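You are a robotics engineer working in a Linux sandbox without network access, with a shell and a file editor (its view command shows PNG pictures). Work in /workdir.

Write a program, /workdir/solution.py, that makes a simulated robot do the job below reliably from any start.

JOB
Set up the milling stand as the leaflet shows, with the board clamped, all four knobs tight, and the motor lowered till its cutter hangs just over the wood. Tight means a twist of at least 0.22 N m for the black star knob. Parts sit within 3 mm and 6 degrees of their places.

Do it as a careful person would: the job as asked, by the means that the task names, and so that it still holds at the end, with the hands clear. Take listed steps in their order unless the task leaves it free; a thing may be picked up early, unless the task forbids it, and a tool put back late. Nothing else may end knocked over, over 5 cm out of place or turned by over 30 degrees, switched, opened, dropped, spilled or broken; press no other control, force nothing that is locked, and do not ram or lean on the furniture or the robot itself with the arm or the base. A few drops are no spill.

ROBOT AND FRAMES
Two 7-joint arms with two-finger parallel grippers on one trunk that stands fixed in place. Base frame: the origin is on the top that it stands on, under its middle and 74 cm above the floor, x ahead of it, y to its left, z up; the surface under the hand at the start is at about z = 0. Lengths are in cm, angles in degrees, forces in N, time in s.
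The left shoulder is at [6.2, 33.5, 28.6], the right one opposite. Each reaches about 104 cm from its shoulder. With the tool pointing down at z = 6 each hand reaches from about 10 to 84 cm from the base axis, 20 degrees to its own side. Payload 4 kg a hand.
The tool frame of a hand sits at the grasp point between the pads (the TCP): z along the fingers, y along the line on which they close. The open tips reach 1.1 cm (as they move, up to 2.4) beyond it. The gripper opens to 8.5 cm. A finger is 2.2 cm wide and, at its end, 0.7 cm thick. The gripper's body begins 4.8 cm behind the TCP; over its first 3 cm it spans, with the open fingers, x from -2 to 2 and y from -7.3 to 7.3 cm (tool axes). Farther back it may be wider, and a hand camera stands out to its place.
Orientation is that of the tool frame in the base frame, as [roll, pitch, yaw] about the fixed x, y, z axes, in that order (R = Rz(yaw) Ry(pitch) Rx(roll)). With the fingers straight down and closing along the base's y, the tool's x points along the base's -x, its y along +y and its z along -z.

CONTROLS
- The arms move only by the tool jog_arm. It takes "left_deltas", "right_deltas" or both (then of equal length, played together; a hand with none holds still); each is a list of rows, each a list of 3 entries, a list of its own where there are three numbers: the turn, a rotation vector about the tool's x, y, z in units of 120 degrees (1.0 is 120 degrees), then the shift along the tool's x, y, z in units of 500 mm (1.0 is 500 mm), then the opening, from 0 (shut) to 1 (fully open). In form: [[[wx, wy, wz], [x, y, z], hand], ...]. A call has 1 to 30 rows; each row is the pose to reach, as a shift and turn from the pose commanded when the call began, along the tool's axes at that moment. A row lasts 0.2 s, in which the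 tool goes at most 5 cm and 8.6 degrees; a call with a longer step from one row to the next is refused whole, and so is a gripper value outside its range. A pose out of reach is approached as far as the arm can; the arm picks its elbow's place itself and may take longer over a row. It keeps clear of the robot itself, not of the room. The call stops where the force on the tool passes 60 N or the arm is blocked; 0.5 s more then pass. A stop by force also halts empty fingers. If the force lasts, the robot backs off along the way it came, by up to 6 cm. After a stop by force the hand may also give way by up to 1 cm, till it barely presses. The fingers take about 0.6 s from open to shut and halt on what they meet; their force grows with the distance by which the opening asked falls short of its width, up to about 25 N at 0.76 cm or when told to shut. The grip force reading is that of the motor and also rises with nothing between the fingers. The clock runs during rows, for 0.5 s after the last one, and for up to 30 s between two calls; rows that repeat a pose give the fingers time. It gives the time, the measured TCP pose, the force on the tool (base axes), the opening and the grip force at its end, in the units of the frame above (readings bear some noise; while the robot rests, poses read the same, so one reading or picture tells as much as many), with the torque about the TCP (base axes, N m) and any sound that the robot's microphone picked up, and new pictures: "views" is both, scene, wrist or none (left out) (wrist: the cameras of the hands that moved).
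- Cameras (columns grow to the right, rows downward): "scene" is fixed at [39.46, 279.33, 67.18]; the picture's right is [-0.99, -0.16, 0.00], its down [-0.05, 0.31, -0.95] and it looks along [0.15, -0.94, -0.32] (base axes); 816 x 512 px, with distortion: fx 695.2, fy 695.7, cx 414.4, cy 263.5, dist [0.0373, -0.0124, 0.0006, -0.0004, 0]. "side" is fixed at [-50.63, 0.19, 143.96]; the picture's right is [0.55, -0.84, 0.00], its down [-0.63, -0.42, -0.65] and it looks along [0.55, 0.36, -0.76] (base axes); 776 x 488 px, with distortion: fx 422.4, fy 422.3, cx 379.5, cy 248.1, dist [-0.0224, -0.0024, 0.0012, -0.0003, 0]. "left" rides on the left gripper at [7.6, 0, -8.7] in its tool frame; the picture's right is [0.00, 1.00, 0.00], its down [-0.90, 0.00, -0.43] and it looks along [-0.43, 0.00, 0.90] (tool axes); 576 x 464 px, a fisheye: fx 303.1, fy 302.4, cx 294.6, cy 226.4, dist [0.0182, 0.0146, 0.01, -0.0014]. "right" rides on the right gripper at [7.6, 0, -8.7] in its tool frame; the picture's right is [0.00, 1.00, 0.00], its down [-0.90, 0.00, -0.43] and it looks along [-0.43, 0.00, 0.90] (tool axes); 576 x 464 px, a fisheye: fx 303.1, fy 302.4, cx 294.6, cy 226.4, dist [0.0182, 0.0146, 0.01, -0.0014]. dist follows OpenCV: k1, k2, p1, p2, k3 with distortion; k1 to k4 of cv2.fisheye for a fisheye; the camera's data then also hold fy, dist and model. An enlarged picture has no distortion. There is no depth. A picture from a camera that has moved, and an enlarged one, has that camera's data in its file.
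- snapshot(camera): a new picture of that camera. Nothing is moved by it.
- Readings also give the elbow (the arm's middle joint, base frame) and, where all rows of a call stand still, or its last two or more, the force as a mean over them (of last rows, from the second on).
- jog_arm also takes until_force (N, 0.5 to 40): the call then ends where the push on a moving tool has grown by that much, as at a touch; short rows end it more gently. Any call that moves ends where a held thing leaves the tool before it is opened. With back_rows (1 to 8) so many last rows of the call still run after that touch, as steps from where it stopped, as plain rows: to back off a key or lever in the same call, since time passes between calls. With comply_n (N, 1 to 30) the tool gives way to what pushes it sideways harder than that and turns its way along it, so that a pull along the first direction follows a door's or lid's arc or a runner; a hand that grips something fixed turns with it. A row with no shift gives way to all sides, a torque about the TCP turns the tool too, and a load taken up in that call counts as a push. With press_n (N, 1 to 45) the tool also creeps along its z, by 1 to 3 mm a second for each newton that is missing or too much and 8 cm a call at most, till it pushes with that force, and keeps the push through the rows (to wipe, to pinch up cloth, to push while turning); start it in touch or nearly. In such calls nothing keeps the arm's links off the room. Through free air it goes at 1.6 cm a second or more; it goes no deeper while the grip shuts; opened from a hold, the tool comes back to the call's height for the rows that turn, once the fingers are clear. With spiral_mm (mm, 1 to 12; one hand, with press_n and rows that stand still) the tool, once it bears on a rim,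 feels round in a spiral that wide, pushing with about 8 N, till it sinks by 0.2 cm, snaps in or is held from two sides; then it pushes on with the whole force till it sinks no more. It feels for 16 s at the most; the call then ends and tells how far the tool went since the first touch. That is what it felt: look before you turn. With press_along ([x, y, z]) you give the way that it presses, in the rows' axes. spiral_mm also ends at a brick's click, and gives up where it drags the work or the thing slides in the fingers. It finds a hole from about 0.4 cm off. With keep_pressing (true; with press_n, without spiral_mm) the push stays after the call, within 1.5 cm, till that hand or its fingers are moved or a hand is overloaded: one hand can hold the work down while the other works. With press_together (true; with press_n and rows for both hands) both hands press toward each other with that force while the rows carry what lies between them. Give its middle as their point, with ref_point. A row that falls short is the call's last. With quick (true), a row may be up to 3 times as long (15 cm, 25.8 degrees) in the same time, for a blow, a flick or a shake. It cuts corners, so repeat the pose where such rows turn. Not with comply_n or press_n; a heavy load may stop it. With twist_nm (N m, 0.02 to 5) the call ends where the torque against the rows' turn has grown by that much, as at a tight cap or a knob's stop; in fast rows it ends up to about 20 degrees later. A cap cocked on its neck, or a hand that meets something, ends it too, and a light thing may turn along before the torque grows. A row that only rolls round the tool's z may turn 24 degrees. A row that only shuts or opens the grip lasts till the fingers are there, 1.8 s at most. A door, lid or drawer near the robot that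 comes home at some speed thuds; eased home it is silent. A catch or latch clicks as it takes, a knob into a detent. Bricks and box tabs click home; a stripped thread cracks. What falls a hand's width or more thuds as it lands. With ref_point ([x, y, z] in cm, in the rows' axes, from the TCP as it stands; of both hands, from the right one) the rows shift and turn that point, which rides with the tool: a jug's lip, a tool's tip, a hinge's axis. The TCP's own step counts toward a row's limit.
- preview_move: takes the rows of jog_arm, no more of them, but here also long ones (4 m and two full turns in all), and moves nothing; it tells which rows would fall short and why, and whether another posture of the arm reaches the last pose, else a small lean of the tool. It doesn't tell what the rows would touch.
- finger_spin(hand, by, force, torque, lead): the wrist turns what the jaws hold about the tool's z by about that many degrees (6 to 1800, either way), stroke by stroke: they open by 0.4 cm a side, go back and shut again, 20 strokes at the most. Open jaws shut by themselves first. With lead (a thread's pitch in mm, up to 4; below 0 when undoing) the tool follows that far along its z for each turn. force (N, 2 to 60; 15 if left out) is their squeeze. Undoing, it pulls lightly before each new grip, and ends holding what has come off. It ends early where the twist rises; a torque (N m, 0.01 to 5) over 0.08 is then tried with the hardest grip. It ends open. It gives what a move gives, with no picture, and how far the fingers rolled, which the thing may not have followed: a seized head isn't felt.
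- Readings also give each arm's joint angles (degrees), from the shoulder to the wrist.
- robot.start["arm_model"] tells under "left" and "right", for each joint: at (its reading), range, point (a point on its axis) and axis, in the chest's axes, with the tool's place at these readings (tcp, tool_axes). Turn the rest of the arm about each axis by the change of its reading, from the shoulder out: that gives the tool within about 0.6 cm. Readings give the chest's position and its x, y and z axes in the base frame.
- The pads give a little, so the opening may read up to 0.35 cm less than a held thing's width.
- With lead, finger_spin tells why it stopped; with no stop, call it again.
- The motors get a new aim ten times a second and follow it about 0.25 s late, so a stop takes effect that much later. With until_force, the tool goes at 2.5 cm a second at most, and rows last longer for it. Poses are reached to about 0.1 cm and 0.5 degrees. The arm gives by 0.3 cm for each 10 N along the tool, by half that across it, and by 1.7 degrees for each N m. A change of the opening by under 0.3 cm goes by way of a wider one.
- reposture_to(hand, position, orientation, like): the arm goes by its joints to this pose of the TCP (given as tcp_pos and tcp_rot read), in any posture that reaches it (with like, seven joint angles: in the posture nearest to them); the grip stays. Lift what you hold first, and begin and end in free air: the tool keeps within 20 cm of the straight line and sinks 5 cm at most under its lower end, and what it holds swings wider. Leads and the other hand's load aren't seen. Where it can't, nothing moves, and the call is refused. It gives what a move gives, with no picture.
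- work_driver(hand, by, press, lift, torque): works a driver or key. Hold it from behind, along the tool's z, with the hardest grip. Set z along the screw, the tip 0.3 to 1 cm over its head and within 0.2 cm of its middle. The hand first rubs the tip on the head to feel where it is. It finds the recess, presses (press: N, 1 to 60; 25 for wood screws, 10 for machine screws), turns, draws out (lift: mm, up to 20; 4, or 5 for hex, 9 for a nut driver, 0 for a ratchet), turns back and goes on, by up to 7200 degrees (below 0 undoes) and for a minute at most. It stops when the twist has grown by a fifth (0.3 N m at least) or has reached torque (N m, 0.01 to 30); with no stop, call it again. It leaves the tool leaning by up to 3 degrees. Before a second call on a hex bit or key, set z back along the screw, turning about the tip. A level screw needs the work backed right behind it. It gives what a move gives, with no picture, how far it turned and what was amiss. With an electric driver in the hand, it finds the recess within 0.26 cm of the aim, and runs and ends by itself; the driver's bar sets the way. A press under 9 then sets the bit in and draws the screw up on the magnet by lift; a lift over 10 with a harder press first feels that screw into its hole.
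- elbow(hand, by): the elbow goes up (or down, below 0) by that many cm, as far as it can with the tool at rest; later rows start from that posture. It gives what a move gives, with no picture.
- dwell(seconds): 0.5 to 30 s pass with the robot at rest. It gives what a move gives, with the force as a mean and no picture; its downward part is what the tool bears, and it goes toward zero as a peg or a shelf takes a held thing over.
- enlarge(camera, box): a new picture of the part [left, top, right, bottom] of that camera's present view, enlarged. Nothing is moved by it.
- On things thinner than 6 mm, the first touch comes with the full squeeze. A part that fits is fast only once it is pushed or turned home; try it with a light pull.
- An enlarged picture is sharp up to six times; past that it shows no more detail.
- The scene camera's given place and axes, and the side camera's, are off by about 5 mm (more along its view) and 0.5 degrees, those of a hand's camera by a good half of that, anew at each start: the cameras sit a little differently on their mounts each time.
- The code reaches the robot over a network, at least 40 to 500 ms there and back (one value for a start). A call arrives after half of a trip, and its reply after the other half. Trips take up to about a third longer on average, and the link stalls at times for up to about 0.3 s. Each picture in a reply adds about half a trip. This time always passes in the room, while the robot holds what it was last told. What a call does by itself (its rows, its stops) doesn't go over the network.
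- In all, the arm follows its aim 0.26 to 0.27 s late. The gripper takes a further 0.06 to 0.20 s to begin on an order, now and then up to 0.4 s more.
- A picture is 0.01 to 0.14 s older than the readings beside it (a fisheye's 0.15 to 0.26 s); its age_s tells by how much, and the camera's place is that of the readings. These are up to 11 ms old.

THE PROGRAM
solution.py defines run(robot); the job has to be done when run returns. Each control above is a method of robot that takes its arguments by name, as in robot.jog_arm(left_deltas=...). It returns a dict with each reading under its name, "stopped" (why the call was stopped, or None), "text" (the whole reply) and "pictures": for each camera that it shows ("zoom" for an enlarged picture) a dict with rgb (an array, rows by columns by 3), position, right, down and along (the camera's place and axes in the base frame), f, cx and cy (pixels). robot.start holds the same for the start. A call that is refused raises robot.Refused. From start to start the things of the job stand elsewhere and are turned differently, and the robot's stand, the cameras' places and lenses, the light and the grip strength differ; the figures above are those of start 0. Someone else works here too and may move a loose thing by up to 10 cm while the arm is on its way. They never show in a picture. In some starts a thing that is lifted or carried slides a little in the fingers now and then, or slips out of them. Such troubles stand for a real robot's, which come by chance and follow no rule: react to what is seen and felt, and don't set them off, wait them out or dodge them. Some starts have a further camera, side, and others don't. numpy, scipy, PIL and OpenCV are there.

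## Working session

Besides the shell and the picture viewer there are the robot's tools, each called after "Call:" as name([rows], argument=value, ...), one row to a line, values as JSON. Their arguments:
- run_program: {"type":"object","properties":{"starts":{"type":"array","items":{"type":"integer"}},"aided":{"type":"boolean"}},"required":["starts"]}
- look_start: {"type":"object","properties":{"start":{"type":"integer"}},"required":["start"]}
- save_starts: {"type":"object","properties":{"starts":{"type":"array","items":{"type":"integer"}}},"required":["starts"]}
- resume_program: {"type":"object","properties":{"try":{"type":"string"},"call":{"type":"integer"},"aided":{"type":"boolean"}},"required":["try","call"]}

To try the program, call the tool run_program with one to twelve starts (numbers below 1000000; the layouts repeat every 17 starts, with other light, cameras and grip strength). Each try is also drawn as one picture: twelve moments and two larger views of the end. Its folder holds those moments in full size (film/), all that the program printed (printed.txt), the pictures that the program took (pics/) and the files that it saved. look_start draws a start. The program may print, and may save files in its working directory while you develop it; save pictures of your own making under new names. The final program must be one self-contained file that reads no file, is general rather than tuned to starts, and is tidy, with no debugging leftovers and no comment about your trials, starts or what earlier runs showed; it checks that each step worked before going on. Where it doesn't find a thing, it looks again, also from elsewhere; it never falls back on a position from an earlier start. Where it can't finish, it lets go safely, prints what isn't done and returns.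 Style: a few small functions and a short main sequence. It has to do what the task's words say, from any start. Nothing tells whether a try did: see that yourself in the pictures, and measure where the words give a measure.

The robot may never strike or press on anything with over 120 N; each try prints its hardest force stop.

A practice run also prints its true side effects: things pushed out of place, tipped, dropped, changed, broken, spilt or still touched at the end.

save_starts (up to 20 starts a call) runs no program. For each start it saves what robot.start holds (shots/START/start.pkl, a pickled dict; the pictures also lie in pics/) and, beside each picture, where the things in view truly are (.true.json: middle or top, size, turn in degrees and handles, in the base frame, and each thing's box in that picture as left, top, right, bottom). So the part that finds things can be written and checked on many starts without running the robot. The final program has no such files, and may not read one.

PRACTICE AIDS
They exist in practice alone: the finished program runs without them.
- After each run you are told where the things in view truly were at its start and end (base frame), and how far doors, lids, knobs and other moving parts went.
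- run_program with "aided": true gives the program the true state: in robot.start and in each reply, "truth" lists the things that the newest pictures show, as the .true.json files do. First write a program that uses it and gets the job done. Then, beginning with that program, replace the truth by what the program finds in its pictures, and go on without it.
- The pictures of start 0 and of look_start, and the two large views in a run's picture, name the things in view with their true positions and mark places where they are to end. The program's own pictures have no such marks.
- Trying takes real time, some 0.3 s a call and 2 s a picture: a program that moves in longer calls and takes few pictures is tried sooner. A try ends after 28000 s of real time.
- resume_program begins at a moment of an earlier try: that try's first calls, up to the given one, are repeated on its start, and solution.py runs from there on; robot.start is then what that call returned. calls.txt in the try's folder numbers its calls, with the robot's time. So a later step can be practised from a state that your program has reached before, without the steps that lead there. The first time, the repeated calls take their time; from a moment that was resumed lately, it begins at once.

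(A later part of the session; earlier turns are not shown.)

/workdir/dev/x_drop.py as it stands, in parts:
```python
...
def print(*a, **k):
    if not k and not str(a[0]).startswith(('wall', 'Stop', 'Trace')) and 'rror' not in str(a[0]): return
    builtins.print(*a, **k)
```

View /workdir/dev/m_end.png

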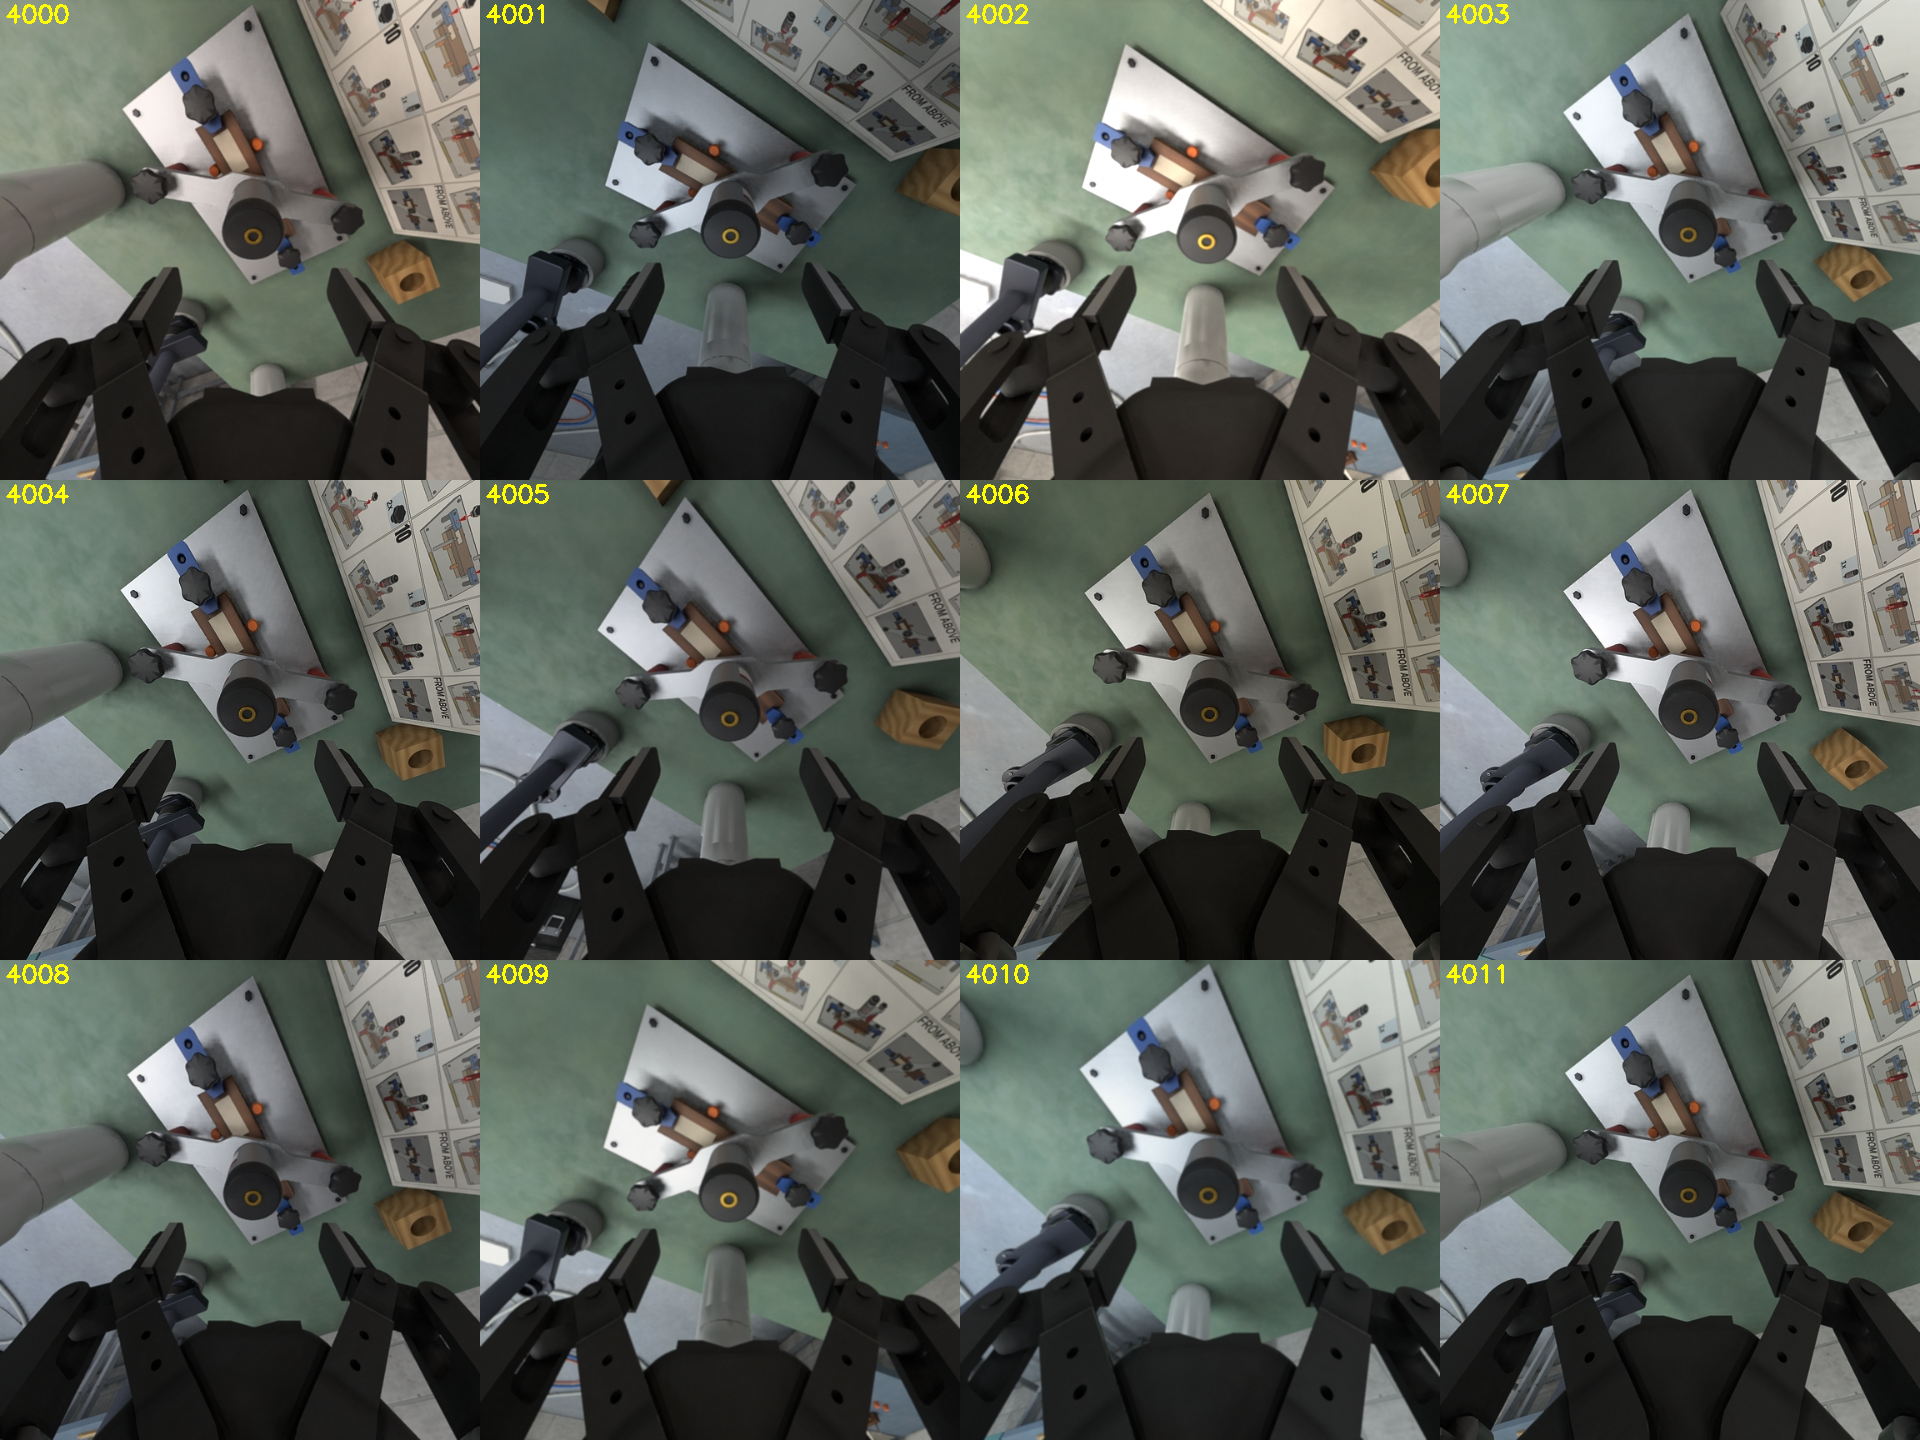

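View /workdir/dev/m_4008.png

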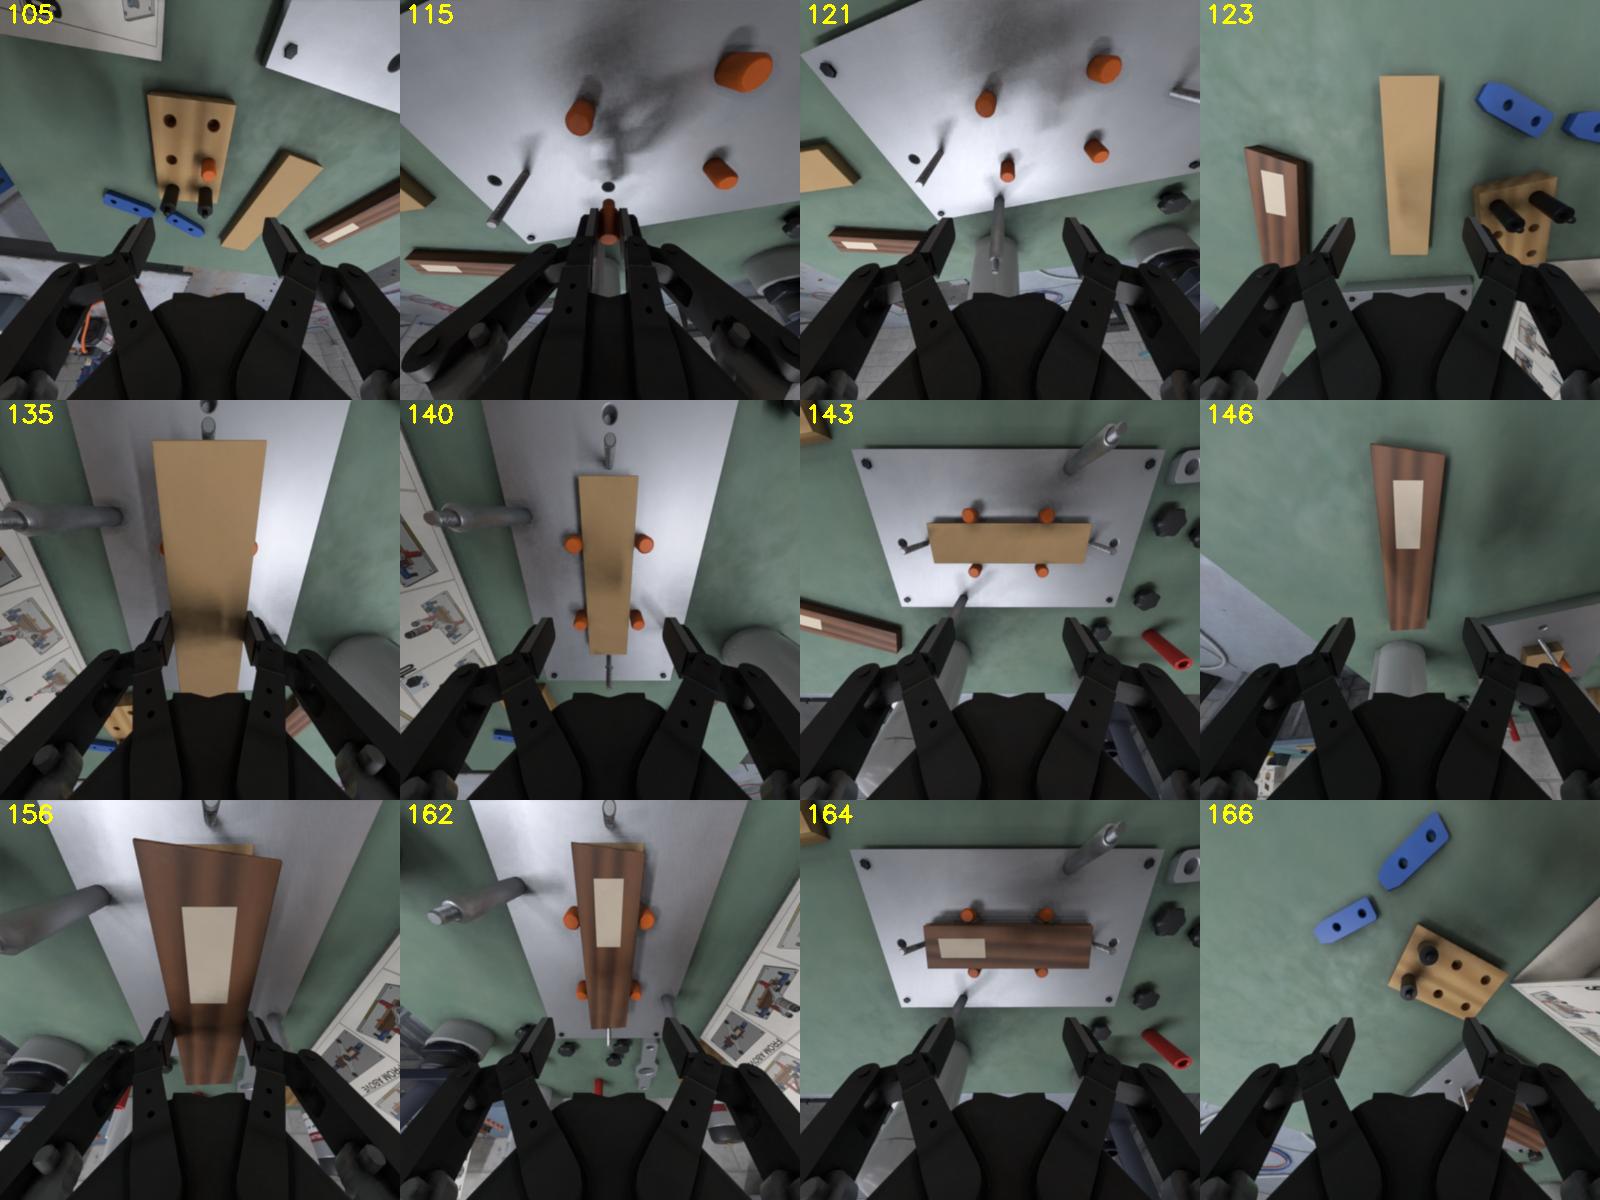

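```bash
cd /workdir/runs; sed -n 236,366p 024_start4006/calls.txt | grep -v jog_arm | awk '{printf "%s:%s:%s ", $1,$2,substr($4,1,4)}'; python3 - <<'E'
import glob, cv2, numpy as np
fs=sorted(glob.glob('024_start4006/pics/*_zoom.png'), key=lambda s:int(s.split('/')[-1].split('_')[0]))
n=[int(f.split('/')[-1].split('_')[0]) for f in fs]; print(n)
sel=[f for f,k in zip(fs,n) if 262<=k<=420]
ims=[]
for f in sel[:30]:
    im=cv2.resize(cv2.imread(f),(320,320)); cv2.putText(im,f.split('/')[-1][:3],(5,22),0,.8,(0,255,255),2); ims.append(im)
while len(ims)%6: ims.append(0*ims[0])
cv2.imwrite('/workdir/dev/m_4006.png', np.vstack([np.hstack(ims[i:i+6]) for i in range(0,len(ims),6)]))
E
```

```text
238:714.6:repo 239:718.0:repo 240:721.6:repo 241:725.1:repo 242:728.7:repo 243:729.0:enla 252:746.7:enla 254:773.9:fing 258:779.6:enla 259:786.7:repo 260:787.1:enla 261:795.0:repo 262:795.4:enla 263:798.8:repo 264:799.2:enla 266:806.3:repo 268:807.8:enla 269:814.7:repo 270:815.1:enla 271:824.3:repo 272:828.2:repo 273:831.7:repo 274:835.2:repo 275:838.6:repo 277:840.1:enla 284:870.3:repo 286:871.9:enla 297:897.1:enla 303:914.1:repo 304:918.6:repo 306:920.1:enla 317:945.2:enla 325:968.5:repo 326:972.6:repo 327:976.7:repo 328:980.9:repo 329:981.2:enla 330:986.1:repo 331:986.4:enla 332:993.3:repo 333:993.7:enla 334:1000.6:repo 335:1001.0:enla 336:1011.8:repo 337:1012.3:enla 346:1029.7:enla 351:1043.3:repo 352:1043.6:enla 361:1061.2:enla 363:1130.2:fing 365:1191.5:fing [1, 2, 9, 12, 15, 18, 20, 23, 30, 33, 36, 41, 43, 46, 49, 60, 66, 68, 80, 86, 88, 99, 104, 107, 118, 124, 126, 138, 144, 146, 153, 163, 168, 171, 176, 187, 192, 197, 206, 213, 215, 226, 232, 235, 246, 252, 258, 267, 285, 295, 301, 304, 306, 308, 312, 314, 322, 331, 343, 353, 364, 377, 379, 381, 383, 385, 395, 401, 410, 425, 435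, 440, 447, 457, 462, 467, 478, 484, 490, 499, 514, 523, 534, 543, 557, 566, 571]
```

View /workdir/dev/m_4006.png

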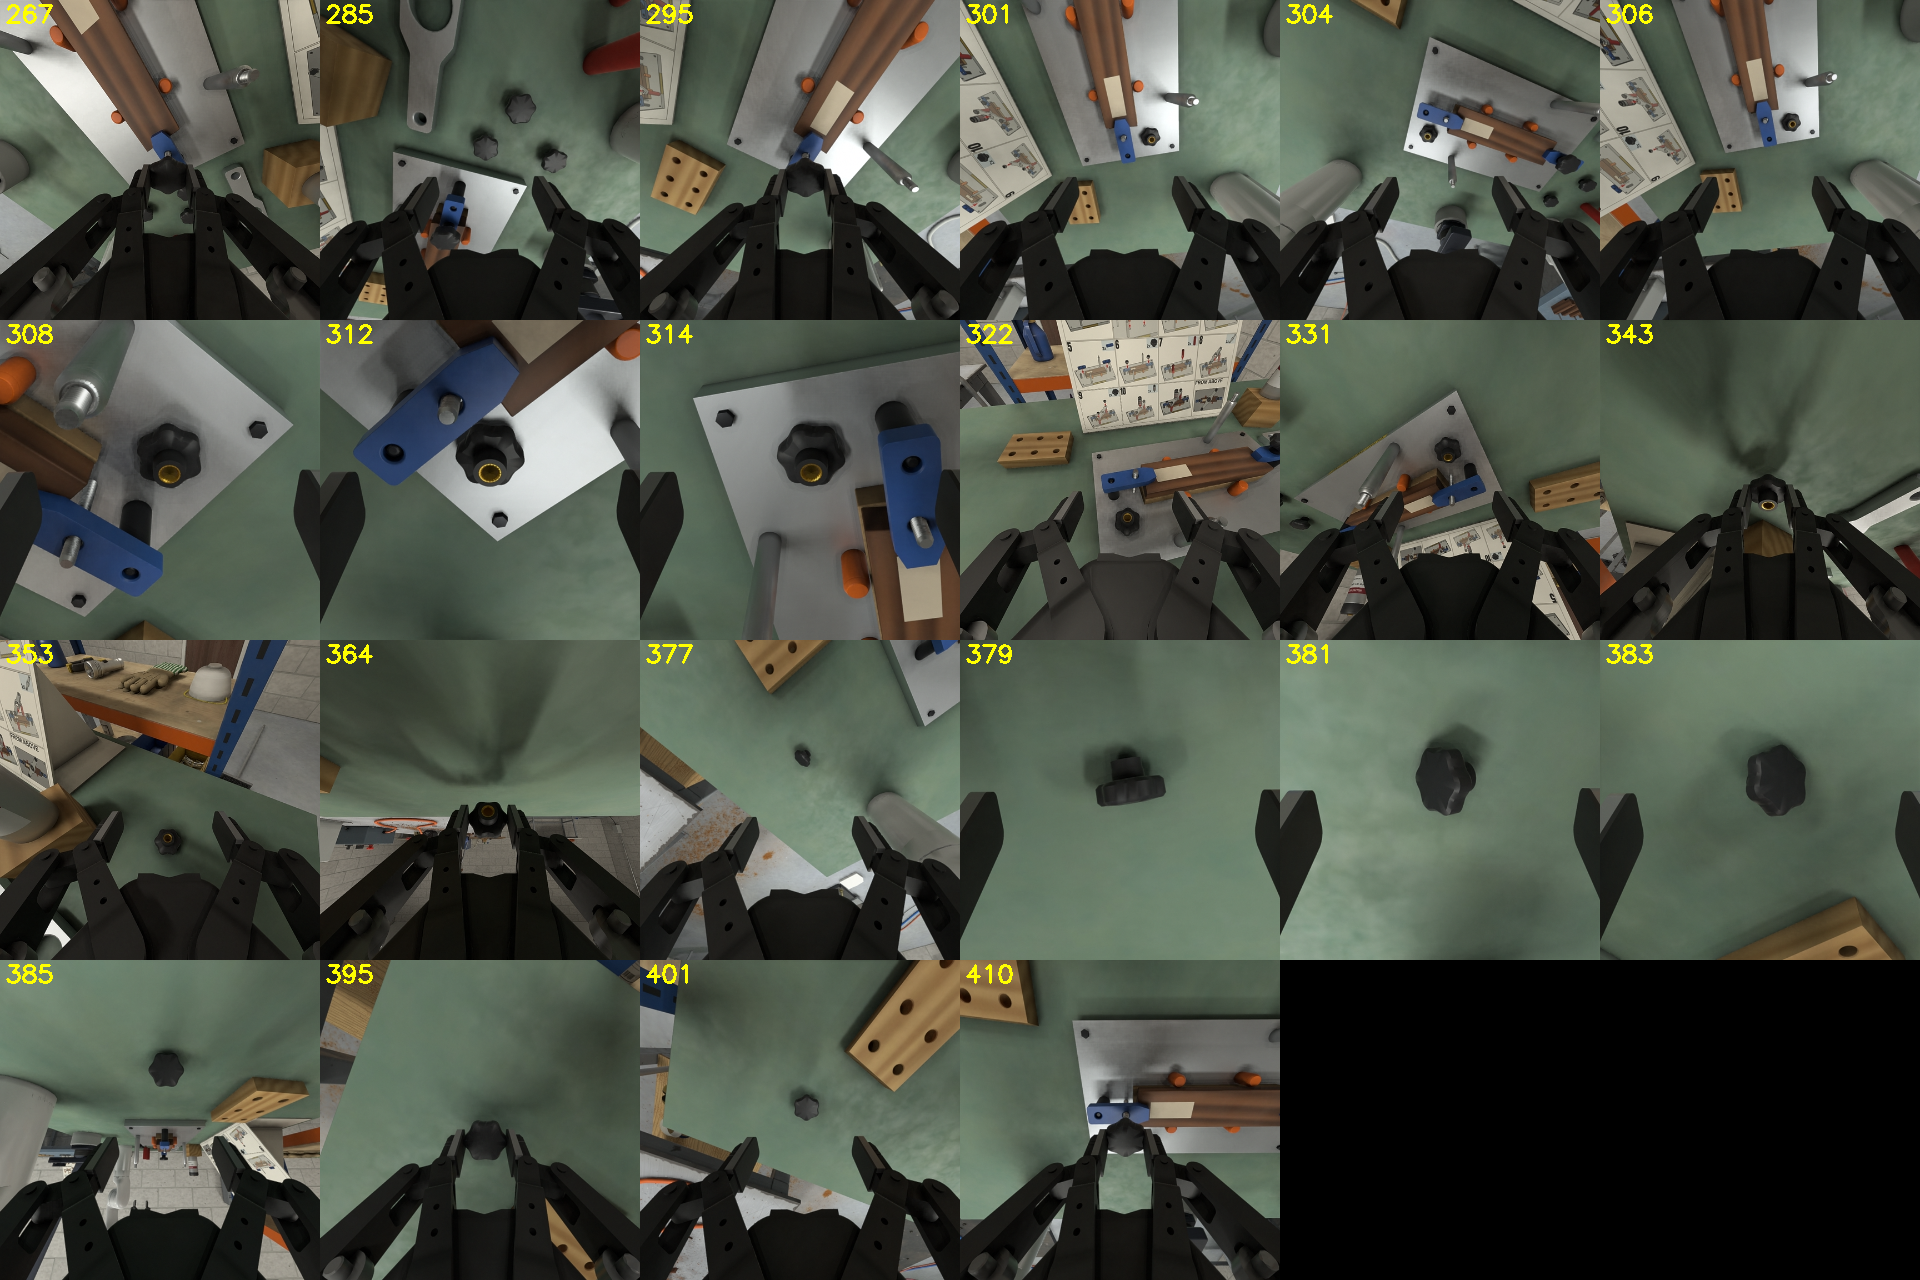

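```bash
cd /workdir/dev; cp ../solution.py solution_024.py; sed -n 243,258p ../runs/024_start4006/calls.txt | tr '\n' ';'; cat > ../solution.py <<'E'
def run(robot):
    keep = lambda t: ' | '.join(l for l in t.split('\n') if not l.startswith(('left', 'chest')))
    print(keep(robot.start['text']))
    robot.enlarge(camera='right', box=[200, 150, 380, 330])
    r = robot.finger_spin(hand='right', by=1800, lead=1.25, torque=.35, force=20)
    print(keep(r['text']))
    robot.enlarge(camera='right', box=[200, 150, 380, 330])
E
```

```text
243 729.0 s enlarge;244 731.2 s jog_arm;245 733.6 s jog_arm;246 736.2 s jog_arm;247 738.2 s jog_arm;248 739.7 s jog_arm;249 740.8 s jog_arm;250 745.3 s jog_arm;251 746.4 s jog_arm;252 746.7 s enlarge;253 749.3 s jog_arm;254 773.9 s finger_spin;255 775.8 s jog_arm;256 777.2 s jog_arm;257 779.3 s jog_arm;258 779.6 s enlarge;
```

Call:
resume_program(try="024_start4006", call=253)

```text
start 4006: the program ran to its end; ended at 754 s after 3 calls; force stops 0; side effects: mill knob2 is still touched; picture: runs/025_start4006/film.png
truly, at the start (base frame, cm): orange stop peg middle [43.6, 26.3, 3.1], turned -96.0 degrees; orange stop peg middle [48.1, 25.9, 3.1], turned -96.0 degrees; orange stop peg middle [44.0, 30.9, 3.1], turned -96.0 degrees; orange stop peg middle [48.6, 30.5, 3.1], turned -96.0 degrees; pale packing board middle [34.0, 34.7, 0.9], turned -98.0 degrees; dark hardwood board middle [21.1, 34.9, 1.0], turned -71.0 degrees; black heel post middle [44.5, 35.5, 4.1], turned -96.0 degrees; blue strap clamp middle [46.3, 41.8, 0.6], turned -15.0 degrees; red depth sleeve middle [18.4, -38.2, 3.9], turned -113.0 degrees; black heel post middle [49.1, 35.0, 4.1], turned -96.0 degrees; blue strap clamp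 middle [33.7, 51.4, 0.6], turned 32.0 degrees; red depth sleeve middle [19.7, -44.6, 3.9], turned -56.0 degrees; motor bridge middle [38.2, -37.0, 0.8], turned -90.0 degrees; milling motor middle [47.7, -28.0, 9.4], turned -106.0 degrees; black star knob middle [17.4, -24.6, 1.2], turned 114.0 degrees; black star knob middle [25.6, -30.2, 1.2], turned 82.0 degrees
truly, at the end (base frame, cm): orange stop peg middle [34.2, 5.0, 2.7], turned -93.0 degrees; orange stop peg middle [34.3, -5.0, 2.7], turned -112.0 degrees; orange stop peg middle [26.8, 5.0, 2.7], turned 168.0 degrees; orange stop peg middle [26.8, -5.0, 2.7], turned 173.0 degrees; pale packing board middle [30.5, 0.1, 2.9], turned 90.0 degrees; dark hardwood board middle [30.6, 0.1, 4.8], turned -90.0 degrees; black heel post middle [30.5, 15.8, 3.7], turned -163.0 degrees; blue strap clamp middle [30.4, 13.2, 6.4], turned 91.0 degrees; red depth sleeve middle [18.4, -38.2, 3.9], turned -113.0 degrees; black heel post middle [30.5, -15.8, 3.7], turned -146.0 degrees; blue strap clamp middle [30.6, -13.2, 6.4], turned -90.0 degrees; red depth sleeve middle [19.7, -44.6, 3.9], turned -56.0 degrees; motor bridge middle [38.2, -37.0, 0.8], turned -90.0 degrees; milling motor middle [47.7, -28.0, 9.4], turned -106.0 degrees; black star knob middle [17.4, -24.6, 1.2], turned 114.0 degrees; black star knob middle [25.6, -30.2, 1.2], turned 82.0 degrees
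time: 749.3 | right_tcp_pos: [14.13, -63.24, 36.95] | right_tcp_rot: [-180.0, 0.2, -75.2] | right_force: [0.3, -0.8, 0.0] | right_moment: [-0.01, -0.02, 0.03] | right_opening: 8.52 | right_grasp_force: 0.0 | right_joint angles: [-47.8, -0.7, 27.2, 95.6, 0.3, 85.2, -0.2] | right_elbow: [5.6, -33.29, 70.91] | stopped in row 1 (left hand): the force on the tool changed by as much as was asked; the commanded pose now lies on the row's line, as far along as the tool got
time: 752.8 | right_tcp_pos: [14.13, -63.24, 36.95] | right_tcp_rot: [-180.0, 0.2, -75.2] | right_force: [0.0, 0.3, -0.3] | right_mean force: [-0.23, -0.22, -0.06] | right_moment: [0.03, -0.01, 0.0] | right_opening: 0.0 | right_grasp_force: 21.0 | right_joint angles: [-47.8, -0.7, 27.2, 95.6, 0.3, 85.1, -0.2] | right_elbow: [5.6, -33.29, 70.91] | fingers rolled: 0.0 | strokes: 0 | stopped: the jaws are shut, and hold nothing
```

```bash
cd /workdir/dev; cp solution_024.py ../solution.py; ls ../runs/025*/pics
```

```text
298_zoom.json
298_zoom.png
300_zoom.json
300_zoom.png
```

```bash
cd /workdir/dev; cat > ../solution.py <<'E'
def run(robot):
    keep = lambda t: ' | '.join(l for l in t.split('\n') if not l.startswith(('right', 'chest')))
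    print(keep(robot.start['text']))
    robot.enlarge(camera='left', box=[200, 150, 380, 330])
    robot.enlarge(camera='scene', box=[0, 0, 800, 500])
    for i in range(4):
        r = robot.finger_spin(hand='left', by=1800, lead=1.25, torque=.35, force=20)
        print(keep(r['text']))
        robot.enlarge(camera='left', box=[200, 150, 380, 330])
        if r['stopped']: break
E
```

```text
(no output)
```

Call:
resume_program(try="024_start4006", call=253)

```text
start 4006: the program ran to its end; ended at 946 s after 8 calls; force stops 0; side effects: none; picture: runs/026_start4006/film.png
truly, at the start (base frame, cm): orange stop peg middle [43.6, 26.3, 3.1], turned -96.0 degrees; orange stop peg middle [48.1, 25.9, 3.1], turned -96.0 degrees; orange stop peg middle [44.0, 30.9, 3.1], turned -96.0 degrees; orange stop peg middle [48.6, 30.5, 3.1], turned -96.0 degrees; pale packing board middle [34.0, 34.7, 0.9], turned -98.0 degrees; dark hardwood board middle [21.1, 34.9, 1.0], turned -71.0 degrees; black heel post middle [44.5, 35.5, 4.1], turned -96.0 degrees; blue strap clamp middle [46.3, 41.8, 0.6], turned -15.0 degrees; red depth sleeve middle [18.4, -38.2, 3.9], turned -113.0 degrees; black heel post middle [49.1, 35.0, 4.1], turned -96.0 degrees; blue strap clamp middle [33.7, 51.4, 0.6], turned 32.0 degrees; red depth sleeve middle [19.7, -44.6, 3.9], turned -56.0 degrees; motor bridge middle [38.2, -37.0, 0.8], turned -90.0 degrees; milling motor middle [47.7, -28.0, 9.4], turned -106.0 degrees; black star knob middle [17.4, -24.6, 1.2], turned 114.0 degrees; black star knob middle [25.6, -30.2, 1.2], turned 82.0 degrees
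truly, at the end (base frame, cm): orange stop peg middle [34.2, 5.0, 2.7], turned -93.0 degrees; orange stop peg middle [34.3, -5.0, 2.7], turned -112.0 degrees; orange stop peg middle [26.8, 5.0, 2.7], turned 168.0 degrees; orange stop peg middle [26.8, -5.0, 2.7], turned 173.0 degrees; pale packing board middle [30.5, 0.1, 2.9], turned 90.0 degrees; dark hardwood board middle [30.6, 0.1, 4.8], turned -90.0 degrees; black heel post middle [30.5, 15.8, 3.7], turned -163.0 degrees; blue strap clamp middle [30.4, 13.2, 6.4], turned 91.0 degrees; red depth sleeve middle [18.4, -38.2, 3.9], turned -113.0 degrees; black heel post middle [30.5, -15.8, 3.7], turned -146.0 degrees; blue strap clamp middle [30.6, -13.2, 6.4], turned -90.0 degrees; red depth sleeve middle [19.7, -44.6, 3.9], turned -56.0 degrees; motor bridge middle [38.2, -37.0, 0.8], turned -90.0 degrees; milling motor middle [47.7, -28.0, 9.4], turned -106.0 degrees; black star knob middle [17.4, -24.6, 1.2], turned 114.0 degrees; black star knob middle [25.6, -30.2, 1.2], turned 82.0 degrees
time: 749.3 | left_tcp_pos: [30.42, 12.34, 11.41] | left_tcp_rot: [-179.9, 0.2, -59.5] | left_force: [0.6, -1.1, -2.4] | left_moment: [-0.01, 0.02, 0.01] | left_opening: 3.45 | left_grasp_force: 25.8 | left_joint angles: [41.6, 19.6, 1.8, 125.6, -0.7, 34.9, 20.1] | left_elbow: [16.78, 23.8, 68.39] | left joints allow a turn about the tool's z of: [230.0, -270.0] | stopped in row 1 (left hand): the force on the tool changed by as much as was asked; the commanded pose now lies on the row's line, as far along as the tool got
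time: 815.1 | left_tcp_pos: [30.5, 12.25, 11.16] | left_tcp_rot: [-179.9, 0.5, 90.5] | left_force: [-0.3, -0.2, 0.6] | left_mean force: [0.16, 0.25, -0.03] | left_moment: [0.03, 0.0, 0.04] | left_opening: 5.19 | left_grasp_force: 0.0 | left_joint angles: [-9.5, 45.0, -75.7, 124.4, 54.8, 56.6, 171.2] | left_elbow: [34.89, 38.8, 58.52] | fingers rolled: 930.0 | strokes: 6
time: 876.6 | left_tcp_pos: [30.52, 12.24, 10.94] | left_tcp_rot: [179.9, 0.1, 90.1] | left_force: [-0.6, -0.1, 0.7] | left_mean force: [-0.19, -0.01, -0.05] | left_moment: [-0.02, 0.03, -0.04] | left_opening: 5.19 | left_grasp_force: 0.0 | left_joint angles: [-9.5, 48.3, -78.6, 124.4, 57.6, 60.1, 168.2] | left_elbow: [36.51, 39.36, 57.02] | fingers rolled: 720.0 | strokes: 5
time: 944.8 | left_tcp_pos: [30.52, 12.2, 10.83] | left_tcp_rot: [179.6, 0.0, -126.8] | left_force: [0.3, -0.6, -0.1] | left_mean force: [0.18, -0.23, 0.0] | left_moment: [-0.01, 0.03, 0.01] | left_opening: 5.19 | left_grasp_force: 0.2 | left_joint angles: [8.5, 27.1, -41.7, 124.5, 28.8, 38.7, 56.5] | left_elbow: [24.68, 31.09, 66.21] | fingers rolled: 629.0 | strokes: 6 | stopped: the twist at the wrist rose to the torque asked for
```

```bash
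cd /workdir/dev; cp solution_024.py ../solution.py; ls ../runs/026*/pics; for d in ../runs/020_start30{07,08,09,11}; do grep -B1 " fin " $d/log.txt | grep "until_force" | cut -c1-150; done
```

```text
299_zoom.json
299_zoom.png
300_zoom.json
300_zoom.png
303_zoom.json
303_zoom.png
306_zoom.json
306_zoom.png
309_zoom.json
309_zoom.png
230 474s r jog {'until_force': 5} [30.48, -12.24, 11.42] [179.8, -0.1, 59.9] F [0.0, 0.4, -0.2] M [-0.04, -0.04, 0.02] w 3.42 [21, 21, -24, 125, 15, 3
285 779s l jog {'until_force': 5} [30.56, 12.08, 11.33] [179.9, 0.0, -60.1] F [2.5, -1.8, -2.3] M [0.0, 0.09, -0.04] w 3.42 [37, 20, -3, 125, 1, 34, 1
386 1172s r jog {'until_force': 5} [21.27, 7.63, 15.83] [180.0, 0.0, 59.9] F [0.1, -0.3, -0.2] M [0.05, 0.1, -0.03] w 3.47 [55, 28, -19, 101, 11, 52, 
421 1407s r jog {'until_force': 5} [39.56, -7.96, 15.77] [-180.0, 0.6, 60.0] F [-0.9, -3.1, 3.0] M [0.04, 0.02, 0.02] w 3.44 [24, 26, -17, 103, 10, 51
314 660s r jog {'until_force': 5} [30.47, 7.82, 11.49] [-179.8, -0.2, 0.3] F [0.9, 0.6, -2.4] M [0.11, -0.06, -0.01] w 3.47 [69, 34, 16, 97, -12, 49, 
501 1476s r jog {'until_force': 5} [21.24, 27.67, 15.98] [179.9, -0.1, 60.3] F [-0.1, 0.3, 1.1] M [0.03, 0.05, 0.02] w 3.48 [76, 50, 2, 55, -1, 74, -1
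522 1692s r jog {'until_force': 5} [39.58, 12.11, 16.35] [-180.0, -0.1, 59.8] F [2.2, -1.4, 1.2] M [-0.01, 0.0, -0.01] w 3.45 [49, 41, -7, 73, 5, 65, 
223 419s l jog {'until_force': 5} [30.51, 7.76, 11.41] [-179.9, 0.0, -60.4] F [1.6, -0.1, 0.5] M [-0.02, 0.01, -0.01] w 3.5 [50, 22, 6, 120, -3, 37, 1
243 637s l jog {'until_force': 5} [30.52, 32.19, 11.39] [179.9, 0.0, -0.5] F [-0.5, -0.4, 1.0] M [0.05, 0.03, -0.02] w 3.43 [20, 12, 22, 138, -9, 30, 
326 997s r jog {'until_force': 5} [21.23, 27.6, 15.91] [-179.9, 0.1, 59.8] F [0.8, -0.1, 0.5] M [-0.03, -0.02, -0.02] w 3.46 [74, 50, -3, 55, 2, 74, -
231 449s l jog {'until_force': 5} [30.47, -2.14, 11.29] [179.9, 0.1, -60.1] F [-0.9, 2.3, 1.0] M [0.0, -0.03, 0.03] w 3.45 [55, 30, 1, 106, 0, 43, 6] 
252 665s l jog {'until_force': 5} [30.46, 22.22, 11.45] [180.0, 0.5, -0.1] F [-0.4, 0.0, 0.1] M [-0.03, -0.01, 0.02] w 3.5 [42, 15, 22, 134, -11, 32, 
414 1358s l jog {'until_force': 5} [39.69, 2.27, 15.79] [-179.9, -0.2, -59.8] F [1.9, -2.6, -0.3] M [0.06, -0.05, 0.04] w 3.43 [52, 28, 15, 98, -9, 53
```

```bash
cd /workdir; cmp solution.py runs/024_start4000/solution.py && cmp solution.py dev/sol.py && echo "same as tested"; wc -l solution.py; tail -12 solution.py; ls runs | tail -4; df -h /workdir | tail -1
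```

```text
same as tested
1271 solution.py

def run(robot):
    bench, steps = Bench(robot), list(STEPS)
    try:
        survey(bench)
        while steps:
            kind, seat = steps[0]
            install(bench, kind, bench.plate.pose @ seat)
            steps.pop(0)
    except bench.troubles as trouble:
        print(f'Stopped: {trouble}. Not done:', ', '.join(kind.name for kind, _ in steps))
    withdraw(bench)
024_start4010
024_start4011
025_start4006
026_start4006
/dev/vda        252G  6.3G   75G   8% /
```

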